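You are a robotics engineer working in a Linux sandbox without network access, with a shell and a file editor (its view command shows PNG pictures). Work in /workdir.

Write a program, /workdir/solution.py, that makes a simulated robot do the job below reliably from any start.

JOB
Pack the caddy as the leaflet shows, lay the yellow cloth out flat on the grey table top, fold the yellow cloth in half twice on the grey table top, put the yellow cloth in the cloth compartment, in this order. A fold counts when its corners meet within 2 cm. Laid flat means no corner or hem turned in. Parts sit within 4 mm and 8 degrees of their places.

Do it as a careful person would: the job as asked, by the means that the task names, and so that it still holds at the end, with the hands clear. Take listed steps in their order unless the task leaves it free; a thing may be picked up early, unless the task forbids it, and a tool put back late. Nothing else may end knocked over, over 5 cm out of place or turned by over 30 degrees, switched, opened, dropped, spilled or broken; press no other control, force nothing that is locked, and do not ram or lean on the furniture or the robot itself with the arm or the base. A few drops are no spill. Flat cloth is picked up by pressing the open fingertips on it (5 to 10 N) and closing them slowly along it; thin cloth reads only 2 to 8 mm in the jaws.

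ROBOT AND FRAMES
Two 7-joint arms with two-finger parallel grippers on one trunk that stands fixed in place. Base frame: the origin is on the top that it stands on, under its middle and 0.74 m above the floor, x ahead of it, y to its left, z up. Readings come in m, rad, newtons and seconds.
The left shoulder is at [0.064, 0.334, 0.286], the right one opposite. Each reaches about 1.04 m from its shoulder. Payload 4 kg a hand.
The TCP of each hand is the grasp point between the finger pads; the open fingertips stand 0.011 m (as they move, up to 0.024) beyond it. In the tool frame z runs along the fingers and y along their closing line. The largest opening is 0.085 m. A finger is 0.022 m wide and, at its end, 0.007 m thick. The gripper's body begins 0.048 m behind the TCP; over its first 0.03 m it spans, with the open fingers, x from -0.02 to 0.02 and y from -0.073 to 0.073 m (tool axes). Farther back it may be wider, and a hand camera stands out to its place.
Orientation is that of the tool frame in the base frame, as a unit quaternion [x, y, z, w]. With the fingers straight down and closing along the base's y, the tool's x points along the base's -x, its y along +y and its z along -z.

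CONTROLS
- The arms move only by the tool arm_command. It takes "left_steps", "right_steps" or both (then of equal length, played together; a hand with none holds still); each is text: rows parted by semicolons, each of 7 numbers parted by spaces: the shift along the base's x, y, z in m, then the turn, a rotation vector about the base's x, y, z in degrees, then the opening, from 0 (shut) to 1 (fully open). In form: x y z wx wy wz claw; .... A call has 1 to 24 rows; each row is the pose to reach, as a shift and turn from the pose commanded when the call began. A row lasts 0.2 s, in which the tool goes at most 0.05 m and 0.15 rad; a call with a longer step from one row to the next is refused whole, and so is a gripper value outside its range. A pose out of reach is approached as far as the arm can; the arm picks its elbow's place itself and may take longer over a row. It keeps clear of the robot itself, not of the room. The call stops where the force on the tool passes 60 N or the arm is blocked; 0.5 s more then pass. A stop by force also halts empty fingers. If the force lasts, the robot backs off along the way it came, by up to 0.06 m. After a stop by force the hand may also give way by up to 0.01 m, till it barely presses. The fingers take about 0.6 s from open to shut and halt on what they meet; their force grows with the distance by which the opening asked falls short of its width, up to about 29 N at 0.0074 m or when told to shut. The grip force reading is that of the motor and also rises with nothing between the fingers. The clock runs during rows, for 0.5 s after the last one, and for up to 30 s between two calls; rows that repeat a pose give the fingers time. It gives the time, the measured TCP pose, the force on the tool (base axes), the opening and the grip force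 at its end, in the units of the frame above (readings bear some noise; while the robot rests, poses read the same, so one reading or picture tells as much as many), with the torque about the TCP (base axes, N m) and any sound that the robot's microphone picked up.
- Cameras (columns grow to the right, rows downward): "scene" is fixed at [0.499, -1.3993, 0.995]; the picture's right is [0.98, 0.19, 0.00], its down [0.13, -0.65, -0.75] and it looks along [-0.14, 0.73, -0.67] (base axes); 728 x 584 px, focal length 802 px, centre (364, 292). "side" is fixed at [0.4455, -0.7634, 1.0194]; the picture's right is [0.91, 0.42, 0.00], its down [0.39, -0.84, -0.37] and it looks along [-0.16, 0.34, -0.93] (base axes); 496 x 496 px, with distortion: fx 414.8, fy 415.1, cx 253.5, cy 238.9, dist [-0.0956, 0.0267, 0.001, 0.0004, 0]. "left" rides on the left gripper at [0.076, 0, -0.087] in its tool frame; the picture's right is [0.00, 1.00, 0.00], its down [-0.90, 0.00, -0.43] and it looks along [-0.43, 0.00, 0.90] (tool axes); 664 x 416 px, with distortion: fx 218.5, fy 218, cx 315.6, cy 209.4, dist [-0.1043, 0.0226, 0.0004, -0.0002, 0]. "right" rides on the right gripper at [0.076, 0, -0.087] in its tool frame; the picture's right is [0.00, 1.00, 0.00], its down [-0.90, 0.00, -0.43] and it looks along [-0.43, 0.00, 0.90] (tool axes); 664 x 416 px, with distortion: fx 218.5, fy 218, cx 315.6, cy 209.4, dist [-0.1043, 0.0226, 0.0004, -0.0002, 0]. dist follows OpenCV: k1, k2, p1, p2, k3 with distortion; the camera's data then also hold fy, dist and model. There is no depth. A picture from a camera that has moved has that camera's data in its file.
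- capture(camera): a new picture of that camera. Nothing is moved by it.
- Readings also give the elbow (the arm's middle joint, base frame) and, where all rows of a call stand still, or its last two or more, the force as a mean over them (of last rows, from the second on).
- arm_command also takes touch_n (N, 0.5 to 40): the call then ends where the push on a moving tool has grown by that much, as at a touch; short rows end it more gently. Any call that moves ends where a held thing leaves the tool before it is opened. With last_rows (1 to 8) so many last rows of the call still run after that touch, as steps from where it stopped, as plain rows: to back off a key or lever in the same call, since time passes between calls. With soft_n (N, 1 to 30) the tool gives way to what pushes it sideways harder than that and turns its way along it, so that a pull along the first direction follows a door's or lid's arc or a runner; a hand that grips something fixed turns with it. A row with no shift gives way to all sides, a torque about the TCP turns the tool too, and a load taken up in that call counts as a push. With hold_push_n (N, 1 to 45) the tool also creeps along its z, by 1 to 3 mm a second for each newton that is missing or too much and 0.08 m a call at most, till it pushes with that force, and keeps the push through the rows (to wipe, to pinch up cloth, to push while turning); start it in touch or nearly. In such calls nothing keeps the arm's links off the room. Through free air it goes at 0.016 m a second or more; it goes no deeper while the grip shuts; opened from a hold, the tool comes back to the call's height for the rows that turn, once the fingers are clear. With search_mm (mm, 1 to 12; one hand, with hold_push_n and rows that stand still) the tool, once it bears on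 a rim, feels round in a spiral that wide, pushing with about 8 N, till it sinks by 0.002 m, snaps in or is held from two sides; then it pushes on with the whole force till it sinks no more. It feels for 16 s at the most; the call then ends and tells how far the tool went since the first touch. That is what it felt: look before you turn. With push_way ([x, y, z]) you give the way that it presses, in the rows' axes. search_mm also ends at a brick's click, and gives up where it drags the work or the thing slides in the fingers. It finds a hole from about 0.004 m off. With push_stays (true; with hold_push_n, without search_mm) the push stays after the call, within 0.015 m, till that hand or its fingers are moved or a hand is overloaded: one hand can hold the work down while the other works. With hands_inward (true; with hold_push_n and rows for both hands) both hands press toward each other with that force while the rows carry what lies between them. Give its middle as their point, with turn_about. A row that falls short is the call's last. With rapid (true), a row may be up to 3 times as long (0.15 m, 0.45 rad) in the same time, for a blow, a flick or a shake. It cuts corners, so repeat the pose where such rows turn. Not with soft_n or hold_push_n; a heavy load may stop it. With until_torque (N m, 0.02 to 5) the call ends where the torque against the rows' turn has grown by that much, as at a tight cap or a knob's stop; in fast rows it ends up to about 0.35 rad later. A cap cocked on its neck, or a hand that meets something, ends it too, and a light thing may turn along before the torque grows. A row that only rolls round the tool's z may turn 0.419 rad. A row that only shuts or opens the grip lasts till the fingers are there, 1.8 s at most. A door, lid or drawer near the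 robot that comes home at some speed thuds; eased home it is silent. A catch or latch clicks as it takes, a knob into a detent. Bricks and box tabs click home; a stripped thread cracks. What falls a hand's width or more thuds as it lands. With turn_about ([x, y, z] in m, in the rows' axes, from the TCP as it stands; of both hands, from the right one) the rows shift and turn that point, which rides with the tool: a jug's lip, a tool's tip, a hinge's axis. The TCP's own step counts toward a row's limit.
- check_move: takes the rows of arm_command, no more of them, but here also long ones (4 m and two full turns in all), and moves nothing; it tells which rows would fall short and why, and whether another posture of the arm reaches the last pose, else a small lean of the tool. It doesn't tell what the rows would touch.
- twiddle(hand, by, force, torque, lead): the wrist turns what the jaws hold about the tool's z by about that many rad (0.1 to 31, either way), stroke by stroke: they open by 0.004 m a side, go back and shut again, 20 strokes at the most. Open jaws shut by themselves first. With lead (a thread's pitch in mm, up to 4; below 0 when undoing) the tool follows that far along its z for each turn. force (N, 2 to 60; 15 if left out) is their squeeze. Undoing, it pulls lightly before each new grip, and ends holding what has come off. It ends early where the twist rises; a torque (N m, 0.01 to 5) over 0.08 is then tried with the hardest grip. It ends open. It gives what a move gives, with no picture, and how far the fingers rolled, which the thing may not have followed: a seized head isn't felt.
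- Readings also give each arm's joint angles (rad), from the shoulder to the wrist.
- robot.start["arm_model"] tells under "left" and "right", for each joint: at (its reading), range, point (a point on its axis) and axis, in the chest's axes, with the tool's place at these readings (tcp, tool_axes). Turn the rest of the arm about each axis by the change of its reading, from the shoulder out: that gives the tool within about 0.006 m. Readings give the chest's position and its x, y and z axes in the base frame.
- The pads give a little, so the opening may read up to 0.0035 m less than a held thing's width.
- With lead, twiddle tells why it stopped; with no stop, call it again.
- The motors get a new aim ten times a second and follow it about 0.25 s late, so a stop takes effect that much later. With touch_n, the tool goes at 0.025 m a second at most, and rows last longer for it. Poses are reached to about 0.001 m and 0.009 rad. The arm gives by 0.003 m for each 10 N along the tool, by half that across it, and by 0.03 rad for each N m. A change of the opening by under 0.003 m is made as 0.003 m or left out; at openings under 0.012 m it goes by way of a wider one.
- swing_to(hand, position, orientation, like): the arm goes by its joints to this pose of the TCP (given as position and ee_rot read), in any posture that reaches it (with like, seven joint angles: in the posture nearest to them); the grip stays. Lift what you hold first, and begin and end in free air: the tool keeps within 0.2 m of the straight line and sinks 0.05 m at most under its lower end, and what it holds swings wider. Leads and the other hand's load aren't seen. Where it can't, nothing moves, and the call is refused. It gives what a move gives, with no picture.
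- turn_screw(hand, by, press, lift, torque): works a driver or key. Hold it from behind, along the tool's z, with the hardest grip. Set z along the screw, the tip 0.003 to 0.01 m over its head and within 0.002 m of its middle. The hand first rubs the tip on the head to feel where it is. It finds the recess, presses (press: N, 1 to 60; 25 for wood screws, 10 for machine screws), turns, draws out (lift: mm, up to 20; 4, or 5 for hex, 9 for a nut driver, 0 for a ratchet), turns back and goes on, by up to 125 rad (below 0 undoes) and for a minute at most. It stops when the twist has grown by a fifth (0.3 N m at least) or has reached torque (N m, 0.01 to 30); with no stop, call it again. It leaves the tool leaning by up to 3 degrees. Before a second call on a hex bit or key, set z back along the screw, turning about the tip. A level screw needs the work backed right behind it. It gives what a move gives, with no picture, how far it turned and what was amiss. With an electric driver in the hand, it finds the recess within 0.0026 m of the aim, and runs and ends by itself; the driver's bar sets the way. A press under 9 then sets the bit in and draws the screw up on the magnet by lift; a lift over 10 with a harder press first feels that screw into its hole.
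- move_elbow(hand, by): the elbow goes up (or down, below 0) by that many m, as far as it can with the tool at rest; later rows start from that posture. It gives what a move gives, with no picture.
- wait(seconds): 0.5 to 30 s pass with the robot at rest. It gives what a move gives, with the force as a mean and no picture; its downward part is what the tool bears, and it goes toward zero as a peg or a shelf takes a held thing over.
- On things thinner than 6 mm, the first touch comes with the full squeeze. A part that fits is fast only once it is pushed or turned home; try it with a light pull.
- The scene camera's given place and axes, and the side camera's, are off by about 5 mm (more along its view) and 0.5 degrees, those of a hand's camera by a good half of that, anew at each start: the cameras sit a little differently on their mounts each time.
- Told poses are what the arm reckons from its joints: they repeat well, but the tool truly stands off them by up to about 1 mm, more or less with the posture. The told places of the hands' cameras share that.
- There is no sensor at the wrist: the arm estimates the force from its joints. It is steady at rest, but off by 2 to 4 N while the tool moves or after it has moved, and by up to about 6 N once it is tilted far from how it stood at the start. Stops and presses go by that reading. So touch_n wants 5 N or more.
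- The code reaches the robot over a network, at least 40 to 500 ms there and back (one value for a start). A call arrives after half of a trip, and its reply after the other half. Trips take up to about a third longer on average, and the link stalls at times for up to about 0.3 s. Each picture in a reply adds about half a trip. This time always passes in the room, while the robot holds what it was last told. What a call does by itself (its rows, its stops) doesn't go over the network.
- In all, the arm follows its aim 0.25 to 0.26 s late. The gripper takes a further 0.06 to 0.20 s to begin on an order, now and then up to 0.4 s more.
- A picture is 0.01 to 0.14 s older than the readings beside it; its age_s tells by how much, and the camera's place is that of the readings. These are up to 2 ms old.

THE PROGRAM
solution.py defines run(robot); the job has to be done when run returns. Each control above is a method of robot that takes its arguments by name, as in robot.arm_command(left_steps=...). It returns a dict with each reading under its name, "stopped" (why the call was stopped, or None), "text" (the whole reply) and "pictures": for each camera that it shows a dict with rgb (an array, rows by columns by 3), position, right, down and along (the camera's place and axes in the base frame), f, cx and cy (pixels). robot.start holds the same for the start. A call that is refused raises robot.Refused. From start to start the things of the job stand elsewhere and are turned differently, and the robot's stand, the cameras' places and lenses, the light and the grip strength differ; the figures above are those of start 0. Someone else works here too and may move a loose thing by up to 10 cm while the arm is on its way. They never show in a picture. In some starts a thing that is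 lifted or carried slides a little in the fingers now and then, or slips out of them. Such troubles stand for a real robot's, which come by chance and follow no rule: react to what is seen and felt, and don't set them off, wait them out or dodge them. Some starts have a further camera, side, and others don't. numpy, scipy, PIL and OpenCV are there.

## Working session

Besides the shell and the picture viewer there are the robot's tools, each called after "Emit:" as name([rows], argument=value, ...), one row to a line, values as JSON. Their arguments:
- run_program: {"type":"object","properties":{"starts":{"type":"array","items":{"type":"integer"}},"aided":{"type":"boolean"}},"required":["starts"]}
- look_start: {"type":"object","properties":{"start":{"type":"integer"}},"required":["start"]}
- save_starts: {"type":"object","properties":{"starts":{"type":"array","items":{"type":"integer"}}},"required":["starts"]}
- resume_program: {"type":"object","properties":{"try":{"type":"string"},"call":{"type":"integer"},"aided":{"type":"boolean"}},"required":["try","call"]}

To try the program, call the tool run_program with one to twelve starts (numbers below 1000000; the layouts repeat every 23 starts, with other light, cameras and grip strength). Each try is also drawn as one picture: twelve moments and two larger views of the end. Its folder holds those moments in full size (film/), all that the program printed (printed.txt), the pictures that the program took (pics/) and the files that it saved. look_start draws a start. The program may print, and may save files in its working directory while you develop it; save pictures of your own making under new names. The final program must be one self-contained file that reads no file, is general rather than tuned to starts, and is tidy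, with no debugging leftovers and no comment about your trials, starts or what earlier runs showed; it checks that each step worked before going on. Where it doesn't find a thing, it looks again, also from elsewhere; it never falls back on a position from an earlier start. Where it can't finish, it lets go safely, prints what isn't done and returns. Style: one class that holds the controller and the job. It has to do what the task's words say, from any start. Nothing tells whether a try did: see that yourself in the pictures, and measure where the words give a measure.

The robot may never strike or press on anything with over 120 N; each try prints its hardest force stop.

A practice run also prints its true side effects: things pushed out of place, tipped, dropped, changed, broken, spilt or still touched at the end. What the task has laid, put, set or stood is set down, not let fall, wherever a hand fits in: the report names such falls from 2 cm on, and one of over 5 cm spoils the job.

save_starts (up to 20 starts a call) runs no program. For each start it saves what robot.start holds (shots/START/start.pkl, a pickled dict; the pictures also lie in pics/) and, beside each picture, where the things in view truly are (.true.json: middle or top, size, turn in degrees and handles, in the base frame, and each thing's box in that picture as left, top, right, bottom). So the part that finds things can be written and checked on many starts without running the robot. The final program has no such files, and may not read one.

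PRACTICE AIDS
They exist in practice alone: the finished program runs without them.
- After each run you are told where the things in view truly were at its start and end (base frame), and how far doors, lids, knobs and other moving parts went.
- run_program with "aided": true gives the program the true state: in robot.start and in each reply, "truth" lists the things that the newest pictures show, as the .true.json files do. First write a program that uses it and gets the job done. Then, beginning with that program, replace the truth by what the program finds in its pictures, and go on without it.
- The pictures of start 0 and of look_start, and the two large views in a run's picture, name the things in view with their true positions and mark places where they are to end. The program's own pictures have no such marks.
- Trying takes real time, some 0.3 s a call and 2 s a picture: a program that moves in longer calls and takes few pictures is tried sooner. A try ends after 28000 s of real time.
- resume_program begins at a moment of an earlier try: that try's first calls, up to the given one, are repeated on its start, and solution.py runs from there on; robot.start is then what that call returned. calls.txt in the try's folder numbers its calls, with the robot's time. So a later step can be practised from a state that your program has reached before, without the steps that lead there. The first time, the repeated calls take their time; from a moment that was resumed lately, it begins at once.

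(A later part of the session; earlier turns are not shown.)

```bash
cd /workdir; wc -l src/*.py; cat src/a_head.py src/b_geom.py
```

```text
   105 src/a_head.py
   175 src/b_geom.py
   307 src/c_control.py
   106 src/d_sight.py
   154 src/e_room.py
   358 src/f_pack.py
   188 src/f_parts.py
   257 src/g_cloth.py
   222 src/h_flat.py
   214 src/i_fold.py
     4 src/z_tail.py
  2090 total
"""Pack the optics caddy, lay the cloth out flat, fold it twice and stow it.

A pose is the array [x, y, z, yaw, lean_x, lean_y, opening] of a hand's TCP. At yaw 0 the fingers
point down and close along y, and the hand's camera looks ahead along x. The lean is the angle by
which the wrist is tipped away from the vertical, as a vector on the table.
"""
import collections
import itertools

import cv2
import numpy as np
from scipy import ndimage, optimize
from scipy.spatial.transform import Rotation

HANDS = ("left", "right")
OPEN = 0.085
UPPER_ARM, FOREARM, HAND_LENGTH = 0.42, 0.314, 0.31
TIP = 0.024                     # shut fingertips stand this far beyond the TCP
FINGER_WIDTH = 0.022
CAMERA_AT = np.array([0.076, 0, -0.087])     # a hand's camera in its tool frame
ROW_SHIFT, ROW_TURN, ROWS_A_CALL = 0.047, 0.14, 24

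# The hand as balls in the tool frame: x, y, z, radius, growth of y with the opening.
HAND_BALLS = np.array(
    [(0, s * y, z, r, s * k) for s in (1, -1) for y, z, r, k in (
        (0.003, 0.008, 0.011, 0.5), (0.008, -0.015, 0.014, 0.5),
        (0.022, -0.04, 0.019, 0.33), (0.043, -0.068, 0.021, 0.1))]
    + [(0, 0, -0.09, 0.04, 0), (0, 0, -0.135, 0.046, 0), (0, 0, -0.19, 0.046, 0),
       (0, 0, -0.25, 0.048, 0), (0, 0, -0.31, 0.062, 0), (-0.035, 0, -0.1, 0.028, 0),
       (0.075, 0, -0.1, 0.028, 0), (0.055, 0.02, -0.16, 0.032, 0),
       (0.055, -0.02, -0.16, 0.032, 0)])

# Colours, once the table is made neutral: hue and its tolerance in degrees, usual saturation.
COLOURS = {"red": (6, 10, 0.7), "orange": (23, 7, 0.66), "tan": (31, 7, 0.48),
           "yellow": (46, 10, 0.66), "green": (124, 25, 0.42), "teal": (177, 20, 0.36),
           "glass": (211, 10, 0.4), "blue": (223, 14, 0.52), "paper": (35, 25, 0.1)}

# A part has a hole in the caddy (x, y, radius), is held with the fingertips at a height where it
# has a width, and is made of turned pieces (from height, to height, their radii, colour).
Part = collections.namedtuple("Part", "hole tips width pieces radius height")
# A corner of the cloth's outline: its two edges' directions and straight lengths, and the angle between.
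Corner = collections.namedtuple("Corner", "point edges lengths angle")
# A grip on cloth: the fingers' middle, their closing direction, their opening, the hand's slide as they shut.
Grip = collections.namedtuple("Grip", "point closing opening slide")
# Where an outline falls short of a square: by how much, of which spot, and the direction outward.
Flaw = collections.namedtuple("Flaw", "depth spot way")
# A pinch on a hem: how far in the inner finger stands, the opening, how far the fingers stand in from the
# cloth's side, and the roll that lowers the outer finger.
Hem = collections.namedtuple("Hem", "flap opening inset roll")
Sighting = collections.namedtuple("Sighting", "foot axis total share")


def turned(hole, tips, width, *pieces):
    return Part(np.array(hole), tips, width, pieces,
                max(piece[3] for piece in pieces), pieces[-1][1])


# The leaflet's steps in their order.
PARTS = {
    "orange cover glass pot": turned(
        (0.1197, -0.0634, 0.0205), 0.0235, 0.041,
        (0, 0.0245, 0.02, 0.02, "white"), (0.0245, 0.036, 0.0205, 0.0205, "orange")),
    "blue cover glass pot": turned(
        (0.1197, -0.002, 0.0205), 0.0235, 0.041,
        (0, 0.025, 0.02, 0.02, "white"), (0.025, 0.036, 0.0205, 0.0205, "blue")),
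    "magnifying loupe": turned(
        (0.0622, -0.0714, 0.019), 0.0305, 0.028,
        (0, 0.022, 0.0185, 0.0185, None), (0.022, 0.0285, 0.0185, 0.0185, "dark"),
        (0.0285, 0.044, 0.0132, 0.0132, "dark"), (0.044, 0.044, 0.011, 0.011, "glass")),
    "lens brush": turned(
        (0.0602, -0.0298, 0.0115), 0.025, 0.022,
        (0, 0.0405, 0.0104, 0.0104, "tan"), (0.0405, 0.048, 0.0065, 0.0065, "white"),
        (0.048, 0.0685, 0.0065, 0.0085, "dark"), (0.0685, 0.074, 0.0085, 0.0075, "dark")),
    "swab tube": turned(
        (0.0602, 0.0168, 0.0145), 0.048, 0.0285,
        (0, 0.028, 0.014, 0.014, "white"), (0.028, 0.066, 0.013, 0.013, "green"),
        (0.066, 0.08, 0.014, 0.014, "green")),
    "lens cleaner bottle": turned(
        (0.0602, 0.0673, 0.0175), 0.036, 0.034,
        (0, 0.0223, 0.017, 0.017, "white"), (0.0223, 0.0528, 0.016, 0.016, "teal"),
        (0.0528, 0.062, 0.016, 0.016, "white"), (0.062, 0.088, 0.0095, 0.0095, "white")),
    "air blower": turned(
        (0.1177, 0.0614, 0.0225), 0.024, 0.048,
        (0, 0.015, 0.0208, 0.0228, "red"), (0.015, 0.033, 0.0228, 0.024, "red"),
        (0.033, 0.05, 0.024, 0.0215, "red"), (0.05, 0.0705, 0.0215, 0.008, "red"),
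        (0.0705, 0.098, 0.0045, 0.0018, "dark")),
}
CLOTH_SIDE, SEEN_SIDE = 0.285, 0.281    # its rim blurs into the table in a picture
FLAT_WITHIN = 0.0095                    # a corner that is turned in falls shorter than this
FOLDS = (Hem(0.041, 0.034, 0.013, 0), Hem(0.052, 0.04, 0.018, 0))
ARC = ((0.03, 0.22), (0.2, 0.6), (0.5, 0.85), (0.8, 0.63), (0.96, 0.3))     # a hem's way over: along and up
CADDY_SIZE = np.array([0.316, 0.204, 0.028])
CADDY_FLOOR, FOAM_TOP, FOAM_FROM = 0.006, 0.0255, 0.034
BAY_MIDDLE, BAY_SIZE = np.array([-0.0615, 0]), np.array([0.184, 0.196])     # the cloth compartment
LEAFLET_SIZE, LEAFLET_LEAN = np.array([0.42, 0.193, 0.265]), np.radians(26)
WALL = (np.pi / 4, 0.44)         # the direction of the wall behind the table, and its distance
TABLE_FRONT = -0.24             # where the table's front edge is, in that direction
BENCH = np.array([0.22, 0.0])   # where both hands reach best
FOLD_SPOT = np.array([0.21, -0.06])     # where both hands can work side by side
UP, LEVEL_WAYS = np.eye(3)[2], np.eye(3)[:2]
HOVER = 0.11                    # the hands' height over cloth before they come down and after they let go
DRAGS = (0.02, 0.05, 0.08, 0.11)    # how far hanging cloth may be swept along the table as it is laid
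LOOK_HEIGHT = 0.36              # clear of everything on the table
# Spots to look at, along the wall and toward it, and the way to face, which together cover the table.
LOOKOUTS = ((0.62, -0.03, 90), (0.3, 0.12, 180), (0.8, -0.08, 120), (0.45, -0.12, 40), (0.7, 0.1, 330))


def unit(vector):
    return np.asarray(vector, float) / max(np.linalg.norm(vector), 1e-9)


def heading(angle):
    return np.array([np.cos(angle), np.sin(angle)])


def angle_of(vector):
    return np.arctan2(vector[1], vector[0])


def across(vector):
    return np.array([-vector[1], vector[0]])


def raised(pose, height):
    return pose + np.array([0, 0, height, 0, 0, 0, 0])


def from_above(poses):
    """Poses with one more at each end, at which the hand hovers over them."""
    poses = np.concatenate([poses[:1], poses, poses[-1:]])
    poses[[0, -1], ..., 2] = np.maximum(poses[[0, -1], ..., 2], HOVER)
    return poses


def leaned(pose, lean):
    """A pose leaned a little more, about its fingertips."""
    return pose + np.r_[TIP * lean, 0, 0, lean, 0]


def attitude(poses):
    """The tool's rotation at one pose or many."""
    yaw, lean_x, lean_y = np.moveaxis(np.asarray(poses)[..., 3:6], -1, 0)
    zero = np.zeros_like(yaw)
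    lean = Rotation.from_rotvec(np.stack([-lean_y, lean_x, zero], -1))
    return lean * Rotation.from_quat(np.stack([-np.sin(yaw / 2), np.cos(yaw / 2), zero, zero], -1))


def tip_reach(opening):
    """How far the fingertips stand beyond the TCP; they swing on links as they open."""
    link = 0.0571
    return TIP - link * (1 - np.sqrt(1 - (opening / 2 / link - 0.094) ** 2))


def tip_pose(point, yaw, lean=(0, 0), opening=0.0):
    """The pose that puts the lowest edge of the fingertips at a point's height, over it."""
    pose = np.array([*point, yaw, *lean, opening], float)
    turn = attitude(pose).as_matrix()
    pose[:3] -= turn[:, 2] * tip_reach(opening)
    pose[2] += abs(turn[2, 0]) * FINGER_WIDTH / 2 + abs(turn[2, 1]) * opening / 2
    return pose


def tip_of(pose):
    return pose[:3] + attitude(pose).apply([0, 0, tip_reach(pose[6])])


def wrist_of(poses):
    return poses[..., :3] - attitude(poses).apply([0, 0, HAND_LENGTH])


def level(points, height):
    """Points on the table, set at a height."""
    points = np.asarray(points, float)
    return np.concatenate([points, np.full((*points.shape[:-1], 1), height)], -1)


def circle(count):
    return heading(np.linspace(0, 2 * np.pi, count, endpoint=False)).T


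def placed(frame, points):
    """Points given in a frame (x, y, yaw), on the table."""
    axis = heading(frame[2])
    return frame[:2] + np.asarray(points) @ np.array([axis, across(axis)])


def moved(points, shift):
    """Points shifted by x and y and turned about their middle."""
    return placed(np.r_[points.mean(0), 0] + shift, points - points.mean(0))


def from_box(beyond):
    """The signed distance from a box, given how far a point is beyond each pair of its sides."""
    return np.linalg.norm(np.maximum(beyond, 0), axis=-1) + np.minimum(beyond.max(-1), 0)


def evenly(loop, spacing):
    """Evenly spaced points round a closed line, anticlockwise."""
    loop = np.r_[loop, loop[:1]][::1 if cv2.contourArea(loop.astype(np.float32), True) > 0 else -1]
    way = np.r_[0, np.cumsum(np.linalg.norm(np.diff(loop, axis=0), axis=1))]
    return np.stack([np.interp(np.arange(0, way[-1], spacing), way, values) for values in loop.T], 1)


def area_of(outline):
    return cv2.contourArea(outline.astype(np.float32))


def middle_of(outline):
    moments = cv2.moments(1000 * outline.astype(np.float32))
    return np.array([moments["m10"], moments["m01"]]) / moments["m00"] / 1000


def corners_of(outline):
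    """The corners that point out of an outline with points 2 mm apart."""
    def angle(ahead, behind):
        return (angle_of(behind) - angle_of(ahead)) % (2 * np.pi)

    angles = angle((np.roll(outline, -12, 0) - outline).T, (np.roll(outline, 12, 0) - outline).T)
    corners = []
    for index in np.flatnonzero((angles == ndimage.minimum_filter1d(angles, 21, mode="wrap")) & (angles < 2.4)):
        edges, lengths = [], []
        for way in (1, -1):
            leg = outline[(index + way * np.arange(3, 220)) % len(outline)]
            edges.append(unit(leg[22] - leg[0]))
            count = 5
            while count < len(leg) and np.abs(
                    (leg[:count] - leg[0]) @ across(unit(leg[count] - leg[0]))).max() < 0.008:
                count += 2
            lengths.append(np.linalg.norm(leg[count - 2] - outline[index]))
        corners.append(Corner(outline[index], np.array(edges), np.array(lengths), angle(*edges)))
    return corners


def frame_of(outline):
    """The four points, anticlockwise, in which the straight parts of a nearly rectangular outline's sides meet."""
    frame = cv2.boxPoints(cv2.minAreaRect(1000 * outline.astype(np.float32))) / 1000.0
    frame = frame[::1 if cv2.contourArea(frame, True) > 0 else -1].astype(float)
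    for band in (0.02, 0.008, 0.005):
        normals, offsets = [], []
        for start, end in zip(frame, np.roll(frame, -1, 0)):
            way = unit(end - start)
            along, aside = (outline - start) @ way, (outline - start) @ across(way)
            near = (np.abs(aside) < band) & (along > 0.015) & ((end - outline) @ way > 0.015)
            slope, shift = np.polyfit(along[near], aside[near], 1) if near.sum() > 20 else (0, 0)
            normals.append(across(way) - slope * way)
            offsets.append(shift + start @ normals[-1])
        frame = np.array([np.linalg.solve([normals[k - 1], normals[k]], [offsets[k - 1], offsets[k]]) for k in range(4)])
    return frame


def square_near(frame):
    """The corners of a square of the cloth's size that lie nearest to a frame's."""
    middle, quarters = frame.mean(0), np.arange(4) * np.pi / 2
    yaw = angle_of(heading(angle_of((frame - middle).T) - quarters).sum(1))
    return middle + heading(yaw + quarters).T * SEEN_SIDE / np.sqrt(2)


def sides_of(frame):
    return np.linalg.norm(np.roll(frame, -1, 0) - frame, axis=1)


def nearest(outline, point):
    return outline[np.linalg.norm(outline - point, axis=1).argmin()]


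def climb(score, start, steps, halvings):
    """Pattern search for the parameters with the highest score, and that score."""
    best, value = np.array(start, float), score(np.array(start, float))
    moves = np.concatenate([np.diag(steps), -np.diag(steps)])
    for _ in range(halvings):
        for _ in range(12):
            before = value
            for move in moves:
                trial = score(best + move)
                if trial > value:
                    best, value = best + move, trial
            if value == before:
                break
        moves /= 2
    return best, value
```

```bash
cd /workdir; cat src/g_cloth.py src/i_fold.py src/z_tail.py
```

```text
    # ---- Seeing the cloth ----

    def see_cloth(self, height=0.34):
        """The cloth's outline on the table, anticlockwise, as points 2 mm apart, and a view of it."""
        self.rise(HANDS, HOVER)
        self.travel({"left": self.home("left")})
        spots = [np.median(self.cloth, 0), BENCH, *(BENCH + 0.25 * circle(5))]
        for _ in range(8):
            spot = spots.pop(0)
            span = np.arange(-0.4, 0.4, 0.001)
            grid = level(np.dstack(np.meshgrid(span, span)) + spot, 0.002)
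            yellow = seen = 0
            for view in self.views_round(spot, height):
                yellow = yellow + self.sample(view, self.evidence(view, "yellow"), grid)
                seen = seen + self.sample(view, view["free"], grid)
                mask = cv2.morphologyEx((yellow > 0).astype(np.uint8), cv2.MORPH_OPEN, np.ones((3, 3), np.uint8))
                contour = max(cv2.findContours(mask, cv2.RETR_EXTERNAL, cv2.CHAIN_APPROX_NONE)[0],
                              key=len, default=np.zeros((1, 1, 2), int))[:, 0]
                if len(contour) < 250:
                    break
                outline = grid[contour[:, 1], contour[:, 0], :2]
                if ndimage.minimum_filter(seen, 13)[contour[:, 1], contour[:, 0]].min() > 0.9:
                    self.cloth = evenly(ndimage.gaussian_filter1d(outline, 1.5, axis=0, mode="wrap"), 0.002)
                    return self.cloth, view
                if np.linalg.norm(outline.mean(0) - spot) > 0.1:
                    spots.insert(0, outline.mean(0))
                    break
            if not spots:
                break
        raise Unfinished("the cloth was not found")

    # ---- Handling cloth ----

    def come_down(self, poses, force):
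        """Take one hand or both to poses on the cloth and press the fingertips on it."""
        self.rise(HANDS, HOVER)
        idle = {hand: self.home(hand) for hand in HANDS if hand not in poses}
        if not ((not idle or self.travel(idle))
                and self.travel({hand: raised(pose, HOVER - pose[2]) for hand, pose in poses.items()})):
            return False
        self.move({hand: [raised(pose, 0.015), raised(pose, 0.004)] for hand, pose in poses.items()}, 0.03)
        return self.play({hand: [self.pose(hand)] * 2 for hand in poses}, hold_push_n=force)

    def pinch(self, poses, slides, force=8):
        """Press open fingertips on the cloth and shut them slowly while the hands slide as given."""
        if not self.come_down(poses, force):
            return False
        count = int((min(pose[6] for pose in poses.values()) - 0.008) / 0.0036)
        paths = {}
        for hand, pose in poses.items():
            openings = np.r_[np.linspace(pose[6], 0.008, count + 1)[1:], 0, 0]
            paths[hand] = np.tile(self.pose(hand), (len(openings), 1))
            paths[hand][:, :2] += np.outer(1 - openings / pose[6], slides[hand])
            paths[hand][:, 2] += tip_reach(openings) - tip_reach(pose[6])
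            paths[hand][:, 6] = openings
        self.play(paths, hold_push_n=force)
        self.play({hand: [raised(self.pose(hand), 0.004)] * 2 for hand in poses})
        return self.grips_hold(poses)

    def let_go(self, hands, opening=0.03, slides=None):
        """Open and rise. With slides the fingertips press as they open, which smooths the pleats out."""
        shares = np.r_[0, np.linspace(0, 1, 1 + int(opening / 0.0065))] if slides else np.array([0.5, 1, 1])
        paths = {}
        for hand in hands:
            paths[hand] = np.tile(self.pose(hand), (len(shares), 1))
            paths[hand][:, 6] = shares * opening
            if slides:
                paths[hand][:, :2] += np.outer(shares, slides[hand])
                paths[hand][:, 2] += tip_reach(shares * opening) - tip_reach(0)
        self.play(paths, **({"hold_push_n": 5} if slides else {}))
        self.rise(hands, HOVER)

    def tracks(self, hand, tips, yaws, opening, steady=False, upright=0, leans=(0, 0)):
        """Ways to take the fingertips along a line, pitched about the closing axis: poses, margin and cost.

        A steady hand keeps one pitch all the way. Any other changes it as little as it can, and begins
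        the more upright the higher that weight is.
        """
        pitches = np.linspace(-0.6, 0.6, 13 if steady else 9)
        poses = np.zeros((len(tips), len(pitches), 7))
        poses[..., 3] = yaws[:, None]
        poses[..., 4:6] = heading(yaws).T[:, None] * pitches[:, None]
        poses[..., 4:6] += np.reshape(leans, (-1, 1, 2))
        poses[:np.size(opening), :, 6] = np.reshape(opening, (-1, 1))
        turn = attitude(poses.reshape(-1, 7)).as_matrix().reshape(*poses.shape[:2], 3, 3)
        poses[..., :3] = tips[:, None] - turn[..., 2] * tip_reach(poses[..., 6:])
        poses[..., 2] += np.abs(np.sin(pitches)) * FINGER_WIDTH / 2
        if steady:      # it is the fingertips' lowest corner that is to follow the line
            poses[..., :2] -= heading(yaws).T[:, None] * np.clip(0.04 * pitches, -0.008, 0.008)[:, None]
        poses = self.unwound(hand, poses)
        slack = self.slack(hand, from_above(poses).reshape(-1, 7)).reshape(-1, len(pitches))
        slack[[1, -2]] = np.minimum(slack[[1, -2]], slack[[0, -1]] + 0.002)
        slack = slack[1:-1]
        if steady:
            return list(zip(poses.transpose(1, 0, 2), slack.min(0), 0.02 * np.abs(pitches) + 0.08 * pitches ** 2))
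        cost = 20 * np.maximum(0.02 - slack, 0) + 0.05 * np.abs(pitches)
        change = 0.15 * np.abs(pitches[:, None] - pitches) + np.maximum(
            np.abs(pitches[:, None] - pitches) - 0.2, 0)
        total, came_from = cost[0] + upright * np.abs(pitches), []
        for row in cost[1:]:
            came_from.append((total + change).argmin(1))
            total = (total + change).min(1) + row
        chosen = [total.argmin()]
        for links in came_from[::-1]:
            chosen.insert(0, links[chosen[0]])
        picked = np.arange(len(tips)), chosen
        return [(poses[picked], slack[picked].min(),
                 0.02 * total.min() / len(tips) + 0.025 * upright * abs(pitches[chosen[0]]))]

    def plan_hands(self, tips, yaws, openings, flips=(0, np.pi), **manner):
        """The best poses for hands whose fingertips are to follow lines, with their worth and their margin.

        Each hand may be turned by one of the flips; a hand without a line waits at its home.
        """
        def worth(choice, margin):
            room = min(margin, 0.02, 0.004 + margin / 3 if manner.get("steady") else 1)
            return room + 2 * min(margin, 0) - sum(option[2] for option in choice)

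        options = [[option for flip in flips
                    for option in self.tracks(hand, tips[hand], yaws[hand] + flip, openings[hand], **manner)]
                   for hand in tips]
        choices = [(choice, min(option[1] for option in choice)) for choice in itertools.product(*options)]
        best = -np.inf, -np.inf, None
        for choice, margin in sorted(choices, key=lambda item: -worth(*item)):
            if worth(choice, margin) <= best[0] or best[2] and margin < -0.003:
                break
            paths = {hand: option[0] for hand, option in zip(tips, choice)}
            margin = min(margin, self.apart(*(from_above(paths[hand]) if hand in paths else self.home(hand)
                                              for hand in HANDS)).min())
            best = max(best, (worth(choice, margin), margin, paths), key=lambda plan: plan[0])
        return best

    def lay_lines(self, grips, centre, hang, place, turned, forward, drag, lifted):
        """Fingertip lines and yaws that lift cloth by grips and draw it down on the table.

        The grips' middle ends at the place, moving in the direction forward, after they have been
        turned about it. The cloth hangs that far below them, and its hem is swept along the table by the drag.
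        """
        held = {hand: grip.point + grip.slide for hand, grip in grips.items()}
        middle = np.mean(list(held.values()), 0)
        top, run_up = max(hang + 0.09, lifted), hang + 0.035 + drag
        halfway = place - forward * run_up / 2
        keys = [] if lifted else [(middle, 0, 0.05), ((middle + centre) / 2, 0, top * 0.55), (centre, 0, top)]
        keys += [(centre + (halfway - centre) * share, turned * share, top)
                 for share in np.linspace(0, 1, 2 + int(abs(turned) / 0.2))[1:]]
        keys += [(place - forward * back, turned, height) for back, height in (
            (run_up, top), (run_up, hang + 0.03), (hang + 0.015, hang - 0.035), (0.055, 0.03), (0.02, 0.008), (0, 0.003))]
        tips, yaws = {}, {}
        for hand, point in held.items():
            tips[hand] = np.array([[*grips[hand].point, lifted]] + [
                [*placed(np.r_[spot, turn], 0.99 * (point - middle)), height] for spot, turn, height in keys])
            yaws[hand] = angle_of(across(grips[hand].closing)) + np.array([0] + [key[1] for key in keys])
        return tips, yaws

    def plan_lay(self, grips, centre, forward, shape, hang, drags, lifted=0.0):
        """Choose hands and a free place on the table for lifting the cloth by grips and laying it down.

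        The cloth is lifted over its centre and comes to lie behind the grips; forward is their way
        before they are turned. The shape lists points of the laid cloth, sideways and back from the grips,
        with the room each needs. If the cloth is lifted already, the grips are the left and the right hand's.
        """
        depth = shape[:, 1].max()
        shifts = np.array(list(itertools.product(np.arange(-0.06, 0.08, 0.01), np.arange(-0.1, 0.09, 0.02))))
        candidates = []
        for angle, drag in itertools.product(np.radians(np.arange(0, 360, 15)), drags):
            ahead = heading(angle)
            turned = (angle - angle_of(forward) + np.pi) % (2 * np.pi) - np.pi
            if lifted and abs(turned) > 0.8:
                continue
            places = BENCH + shifts + ahead * depth / 2
            swept = np.r_[shape, shape[shape[:, 1] == depth] * (1, 1, 0) + (0, drag, 0)]
            outline = places[:, None] + swept[:, :1] * across(ahead) - swept[:, 1:2] * ahead
            room = np.min([self.distance(level(outline, height)) - need
                           for height, need in ((0.0, 0.005), (0.09, swept[:, 2]))], (0, 2))
            to_leaflet = (self.leaflet[:2] - places) @ np.c_[across(ahead), ahead] + (0, (depth + drag) / 2)
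            snag = from_box(np.abs(to_leaflet) - (shape[:, 0].max(), (depth + drag) / 2))
            worth = (np.minimum(room, 0) + 0.3 * np.clip(room, 0, 0.02) + 1.5 * np.minimum(snag - 0.02, 0)
                     - 0.06 * np.linalg.norm(shifts, axis=1)
                     - 0.002 * abs(turned) - 0.015 * ahead[len(grips) - 1] ** 2 + 0.25 * drag)
            candidates += [(worth[k], places[k], ahead, turned, drag) for k in np.argsort(-worth)[:9:4]]
        best = {"worth": -np.inf, "margin": -np.inf}
        for worth, place, ahead, turned, drag in sorted(candidates, key=lambda item: -item[0])[:60]:
            if worth + 0.017 < best["worth"]:
                break
            for hands in [HANDS] if lifted else itertools.permutations(HANDS, len(grips)):
                shared = dict(zip(hands, grips))
                tips, yaws = self.lay_lines(shared, centre, hang, place, turned, ahead, drag, lifted)
                if len(hands) == 2 and min(tips["left"][:, 1] - tips["right"][:, 1]) < -0.06:
                    continue
                score, margin, paths = self.plan_hands(
                    tips, yaws, {hand: grip.opening for hand, grip in shared.items()},
                    (0,) if lifted else (0, np.pi))
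                if worth + score > best["worth"]:
                    best = {"worth": worth + score, "paths": paths, "grips": shared, "margin": margin,
                            "drag": drag, "place": place, "forward": ahead, "turned": turned}
        if best["margin"] < -0.003:
            return None
        hovering = {hand: raised(path[0], HOVER - path[0][2]) for hand, path in best["paths"].items()}
        return best if lifted or self.route({hand: self.home(hand) for hand in HANDS}, hovering) else None

    def follow(self, plan, part, step):
        """Follow some of a plan's poses, also past where the cloth leaves a hand. Tells whether the way was free."""
        paths = {hand: path[part] for hand, path in plan["paths"].items()}
        if not self.move(paths, step) and not self.obstructed():
            self.move({hand: path[-1] for hand, path in paths.items()}, step)
        return not self.obstructed()

    def grips_hold(self, hands):
        return all(self.width(hand) > 0.0006 for hand in hands)

    def lift(self, plan):
        """Pinch the cloth as a plan has it and raise it. Lets go and tells so if that fails."""
        if (self.pinch({hand: path[0] for hand, path in plan["paths"].items()},
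                       {hand: grip.slide for hand, grip in plan["grips"].items()})
                and self.follow(plan, slice(1, -6), 0.03)):
            return True
        self.let_go(list(plan["paths"]), 0.04)
        return False

    def lay(self, plan, spread=False):
        """Draw lifted cloth down on a plan's place and let go. Tells whether the grips held."""
        held = (self.follow(plan, slice(-6, -5), 0.03) and self.follow(plan, slice(-5, None), 0.022)
                and self.grips_hold(plan["paths"]))
        self.cloth = (plan["place"] - plan["forward"] * 0.14)[None]
        slides = {hand: -placed(np.r_[0, 0, plan["turned"]], grip.slide) for hand, grip in plan["grips"].items()}
        self.let_go(list(plan["paths"]), 0.04, slides if spread and held else None)
        return held

    def plan_spread(self, point, way, openings=(0.08, 0.06), height=0):
        """A hand's pose, a way and a final opening for smoothing the cloth from a point in about a direction; or None."""
        for opening, turn in itertools.product(openings, (0, 0.35, -0.35, 0.7, -0.7)):
            ahead, stages = heading(angle_of(way) + turn), np.linspace(0, opening, 7)
            tips = level(point + 0.04 * (way - ahead) + np.outer(stages / 2, ahead), height)
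            _, margin, paths = max((self.plan_hands(
                {hand: tips}, {hand: np.full(7, angle_of(across(ahead)))}, {hand: stages}, steady=True)
                for hand in HANDS), key=lambda plan: plan[0])
            if margin > 0.003:
                return {hand: path[0] for hand, path in paths.items()}, ahead, opening
        return None

    def spread(self, poses, way, opening):
        """Hold the cloth down with one fingertip of a hand while the other opens along it and smooths it."""
        poses = {hand: leaned(pose, -0.02 * way) for hand, pose in poses.items()}
        if not self.come_down(poses, 6):
            return
        openings = np.linspace(0, opening, 2 + int(opening / 0.008))
        paths = {}
        for hand, pose in poses.items():
            paths[hand] = np.tile(self.pose(hand), (len(openings), 1))
            paths[hand][:, :2] += np.outer(openings / 2, way)
            paths[hand][:, :3] -= np.outer(tip_reach(openings) - tip_reach(0), attitude(pose).apply(UP))
            paths[hand][:, 6] = openings
        self.play(paths, hold_push_n=6)
        # Cloth may have caught behind a wide open finger; it comes free as the finger moves in.
        loose = {hand: raised(np.r_[self.pose(hand)[:6], opening - 0.015], 0.016) for hand in poses}
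        self.move({hand: [np.r_[pose[:6], opening], pose, pose, raised(pose, HOVER - pose[2])] for hand, pose in loose.items()})

    # ---- Folding and stowing ----

    def room_for(self, frames):
        """The least distance of the rims of frames from what stands on the table."""
        frames = np.asarray(frames)
        return self.distance(level(np.linspace(frames, np.roll(frames, 1, -2), 9), 0.0)).min()

    def slide(self, frame, shift, floor=0):
        """Press open fingers on the middle of the cloth and shift and turn it on the table."""
        count = 2 + int(np.linalg.norm(shift * (1, 1, 0.15)) / 0.012)
        track = np.r_[frame.mean(0), 0] + np.outer(np.linspace(0, 1, count), shift)
        longest = np.roll(frame, -sides_of(frame).argmax(), 0)
        _, margin, paths = max((self.plan_hands(
            {hand: level(track[:, :2], floor)}, {hand: track[:, 2] + angle_of(longest[1] - longest[0])},
            {hand: [OPEN] * count}, steady=True) for hand in HANDS), key=lambda plan: plan[0])
        (hand, path), = paths.items()
        if margin > 0 and self.come_down({hand: path[0]}, 6):
            self.play({hand: path - path[0] + self.pose(hand)}, hold_push_n=6)
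            self.cloth = track[-1:, :2]
            self.loose = [heading(angle_of(way) + shift[2]) for way in self.loose]

    def best_shift(self, frame, planner):
        """The worth of the best shift and turn of a frame for the step that a planner plans, and that shift."""
        def worth(shift):
            room = self.room_for([moved(frame, shift * share) for share in np.linspace(0.2, 1, 9)])
            return (planner(moved(frame, shift))["worth"] + min(room - 0.005, 0)
                    - 0.01 * np.linalg.norm(shift * (1, 1, 0.1)))

        turn = (np.pi - angle_of(frame[1] - frame[0])) % np.pi
        starts = [np.r_[FOLD_SPOT - frame.mean(0), angle] for angle in (turn, turn - np.pi) if abs(angle) < 2.2]
        return climb(worth, max([np.zeros(3), *starts], key=worth), (0.02, 0.02, 0.15), 2)[::-1]

    def get_ready(self, outline, frames_of, planner):
        """Slide the cloth to where the hands have room for the next step. Gives the plan for that step, or None."""
        for slides in range(4):
            frames = frames_of(frame_of(outline))
            plan = max(map(planner, frames), key=lambda plan: plan["worth"], default=None)
            if plan is None or plan["worth"] > 0.006 or slides == 3 or slides and plan["margin"] > 0.005:
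                break
            worth, shift, frame = max(((*self.best_shift(frame, planner), frame) for frame in frames),
                                      key=lambda option: option[0])
            if worth < plan["worth"] + 0.003:
                break
            self.slide(frame, shift)
            outline, _ = self.see_cloth()
        return plan if plan and plan["margin"] > -0.003 else None

    def plan_fold(self, frame, hem):
        """A plan to carry the first two corners of a frame over to the other two.

        Its poses are the pinch, the arc, and the beginning, middle and end of the stroke that smooths the hem.
        """
        forward, line = unit(frame[2:].sum(0) - frame[:2].sum(0)), unit(frame[1] - frame[0])
        flap, opening = hem.flap, hem.opening
        behind = max(flap - opening, 0) + 0.026
        stroke = min(behind + flap + 0.008, 0.082)
        lines = []
        for corner, target, inward in ((frame[0], frame[3], line), (frame[1], frame[2], -line)):
            start = corner + flap * forward + hem.inset * inward
            end = target - (flap + 0.002) * forward + (hem.inset - 0.002) * inward
            arc = [[*(start + (end - start) * share), height * (CLOTH_SIDE / 2 - flap)] for share, height in ARC]
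            lines.append(np.array([[*(start - forward * opening / 2), 0], *arc, [*end, 0.008 + 0.004 * len(self.loose)],
                                   *level(end + np.outer(np.linspace(0, stroke / 2, 3) - behind, forward), 0)]))
        yaws = dict.fromkeys(HANDS, np.full(len(lines[0]), angle_of(across(forward))))
        openings = dict.fromkeys(HANDS, [opening, *[0] * (len(ARC) + 2), stroke / 2, stroke])
        worth, margin, paths = max((self.plan_hands(
            dict(zip(hands, lines)), yaws, openings, steady=True, leans=np.outer(np.eye(len(lines[0]))[0], -hem.roll * forward))
            for hands in (HANDS, HANDS[::-1])), key=lambda plan: plan[0])
        return {"worth": worth, "margin": margin, "paths": paths, "frame": frame, "forward": forward}

    def left_lying(self, hands, spots):
        """The share of spots on the table on which the cameras of hands still see cloth."""
        yellow = seen = 0
        for hand in hands:
            view = self.look(hand)
            yellow = yellow + self.sample(view, self.evidence(view, "yellow"), level(spots, 0.002))
            seen = seen + self.sample(view, view["free"], level(spots, 0.002))
        return np.sum((yellow > 0.5 * seen) & (seen > 0.9)) / max(np.sum(seen > 0.9), 1)

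    def raise_hem(self, plan):
        """Pinch a hem at its two corners and raise it a little. Lays it back unless all its layers came along.

        The outer fingers stand on the table and push the hem up against the inner ones, which stay on the cloth.
        """
        forward, frame, paths = plan["forward"], plan["frame"], plan["paths"]
        slides = dict.fromkeys(HANDS, forward * paths["left"][0][6] / 2)
        if self.pinch({hand: path[0] for hand, path in paths.items()}, slides):
            self.follow(plan, slice(1, 3), 0.02)
            band = np.linspace(frame[0], frame[1], 40) + np.linspace(0.003, 0.04, 12)[:, None, None] * forward
            if self.grips_hold(HANDS) and self.left_lying(HANDS, band) < 0.06:
                return True
            self.move({hand: [path[1], raised(path[1], 0.004 - ARC[0][1] * 0.11)] for hand, path in paths.items()}, 0.02)
        self.let_go(HANDS, 0.045, dict.fromkeys(HANDS, -0.0225 * forward))
        return False

    def turn_over(self, plan):
        """Carry a raised hem over to the far hem and smooth it down there. Tells whether the grips held."""
        forward, paths = plan["forward"], plan["paths"]
        held = self.follow(plan, slice(3, -3), 0.02) and self.grips_hold(HANDS)
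        self.move({hand: [self.pose(hand) + np.r_[forward * gap / 2, 0, 0, 0, 0, gap] for gap in (0.012, 0.024, 0.024)]
                   for hand in HANDS})
        self.cloth = (plan["frame"].mean(0) + forward * CLOTH_SIDE / 4)[None]
        if held:
            self.spread({hand: path[-3] for hand, path in paths.items()}, forward, paths["left"][-1][6])
        return held

    def hems_of(self, frame):
        """A frame, begun at each of the sides that a fold across its length may carry."""
        return [np.roll(frame, -k, 0) for k in range(4) if sides_of(frame)[k - 1] > 0.2]

    def has_size(self, outline):
        """Whether an outline is the rectangle that the folds so far give if their corners meet."""
        frame = frame_of(outline)
        sides = sides_of(frame)
        wanted = np.where(sides > 0.2, SEEN_SIDE, SEEN_SIDE / 2)
        return (np.sum(sides > 0.2) == 4 - 2 * len(self.loose) and np.abs(sides - wanted).max() < 0.012
                and area_of(outline) > 0.94 * area_of(frame))

    def fold(self, outline):
        """Fold the cloth in half. Gives its new outline, or None if the fold came out badly."""
        for _ in range(3):
            plan = self.get_ready(outline, self.hems_of, lambda frame: self.plan_fold(frame, FOLDS[len(self.loose)]))
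            if plan is None:
                return None
            raised_well = self.raise_hem(plan)
            if raised_well:
                self.loose.append(plan["forward"])
                if not self.turn_over(plan):
                    return None
            outline, _ = self.see_cloth()
            if not self.has_size(outline):
                return None
            if raised_well:
                return outline
        return None

    def from_loose_corner(self, frame):
        """The frame of the folded cloth, begun at the corner where its own four corners lie."""
        return [np.roll(frame, -np.argmax(frame @ np.sum(self.loose, 0)), 0)]

    def plan_stow(self, frame):
        """A plan to gather the first corner of the folded cloth, to lift it and to lay it into its compartment."""
        middle, bay = frame.mean(0), placed(self.caddy, BAY_MIDDLE)
        outward = unit(frame[0] - middle)
        start = frame[0] - 0.03 * outward
        plans = []
        for quarter in range(4):
            ahead = heading(self.caddy[2] + np.pi / 4 + quarter * np.pi / 2)
            turn = (angle_of(ahead) - angle_of(outward) + np.pi) % (2 * np.pi) - np.pi
            end = bay + (np.linalg.norm(start - middle) - 0.005) * ahead
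            keys = [(start, 0, 0), (start - 0.005 * outward, 0, 0.025), (start - 0.04 * outward, 0, 0.06),
                    (middle, 0, 0.12), (middle, 0, 0.22)]
            keys += [(middle + (end - 0.17 * ahead - middle) * share, turn * share, 0.22) for share in np.linspace(0, 1, 9)[1:]]
            keys += [(end - back * ahead, turn, CADDY_FLOOR + height)
                     for back, height in ((0.17, 0.18), (0.13, 0.125), (0.045, 0.035), (0, 0.01))]
            worth, margin, paths = self.plan_hands(
                {"right": np.array([[*spot, height] for spot, _, height in keys])},
                {"right": angle_of(outward) + np.array([key[1] for key in keys])}, {"right": OPEN}, upright=2)
            plans.append({"worth": worth, "margin": margin, "paths": paths, "frame": frame, "forward": ahead})
        return max(plans, key=lambda plan: plan["worth"])

    def stow(self, outline):
        """Put the folded cloth into its compartment. Tells whether it lies there folded."""
        plan = self.get_ready(outline, self.from_loose_corner, self.plan_stow)
        if plan is None:
            return False
        frame, path, ahead = plan["frame"], plan["paths"]["right"], plan["forward"]
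        if not self.pinch({"right": path[0]}, {"right": np.zeros(2)}):
            self.let_go(["right"], OPEN)
            return False
        self.follow(plan, slice(1, 3), 0.02)
        self.follow(plan, slice(3, -4), 0.03)
        self.follow(plan, slice(-4, None), 0.02)
        self.cloth = placed(self.caddy, BAY_MIDDLE)[None]
        self.loose = [heading(angle_of(ahead) + turn) for turn in (np.pi / 4, -np.pi / 4)]
        self.let_go(["right"], 0.024)
        plan = self.plan_spread(tip_of(path[-1])[:2] - 0.045 * ahead, ahead, (0.07, 0.06), CADDY_FLOOR)
        if plan:
            self.spread(*plan)
        outline, _ = self.see_cloth()
        return self.has_size(outline) and from_box(np.abs(self.in_caddy(outline) - BAY_MIDDLE) - BAY_SIZE / 2).max() < 0.002

    # ---- The job ----

    def put_cloth_away(self):
        """Lay the cloth flat, fold it twice and stow it; after a step that came out badly, begin again."""
        for _ in range(6):
            self.loose = []
            outline = self.flatten()
            while outline is not None and len(self.loose) < 2:
                outline = self.fold(outline)
            if outline is not None and self.stow(outline):
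                return
        raise Unfinished("the cloth could not be folded and stowed")

    def leave(self):
        """Set down what the hands hold and take them clear of the work."""
        if self.held:
            self.lose()
        self.move({hand: np.r_[self.pose(hand)[:6], max(self.opening[hand], 0.04)] for hand in HANDS})
        self.rise(HANDS, 0.2)
        self.go_home()

    def run(self):
        steps = [("look the table over", self.survey), ("pack the caddy", self.pack),
                 ("lay out, fold and stow the cloth", self.put_cloth_away)]
        try:
            while steps:
                steps[0][1]()
                steps.pop(0)
        except Unfinished as trouble:
            print(f"Not done: {'; '.join(name for name, _ in steps)} ({trouble}).")
        self.leave()


def run(robot):
    Job(robot).run()
```

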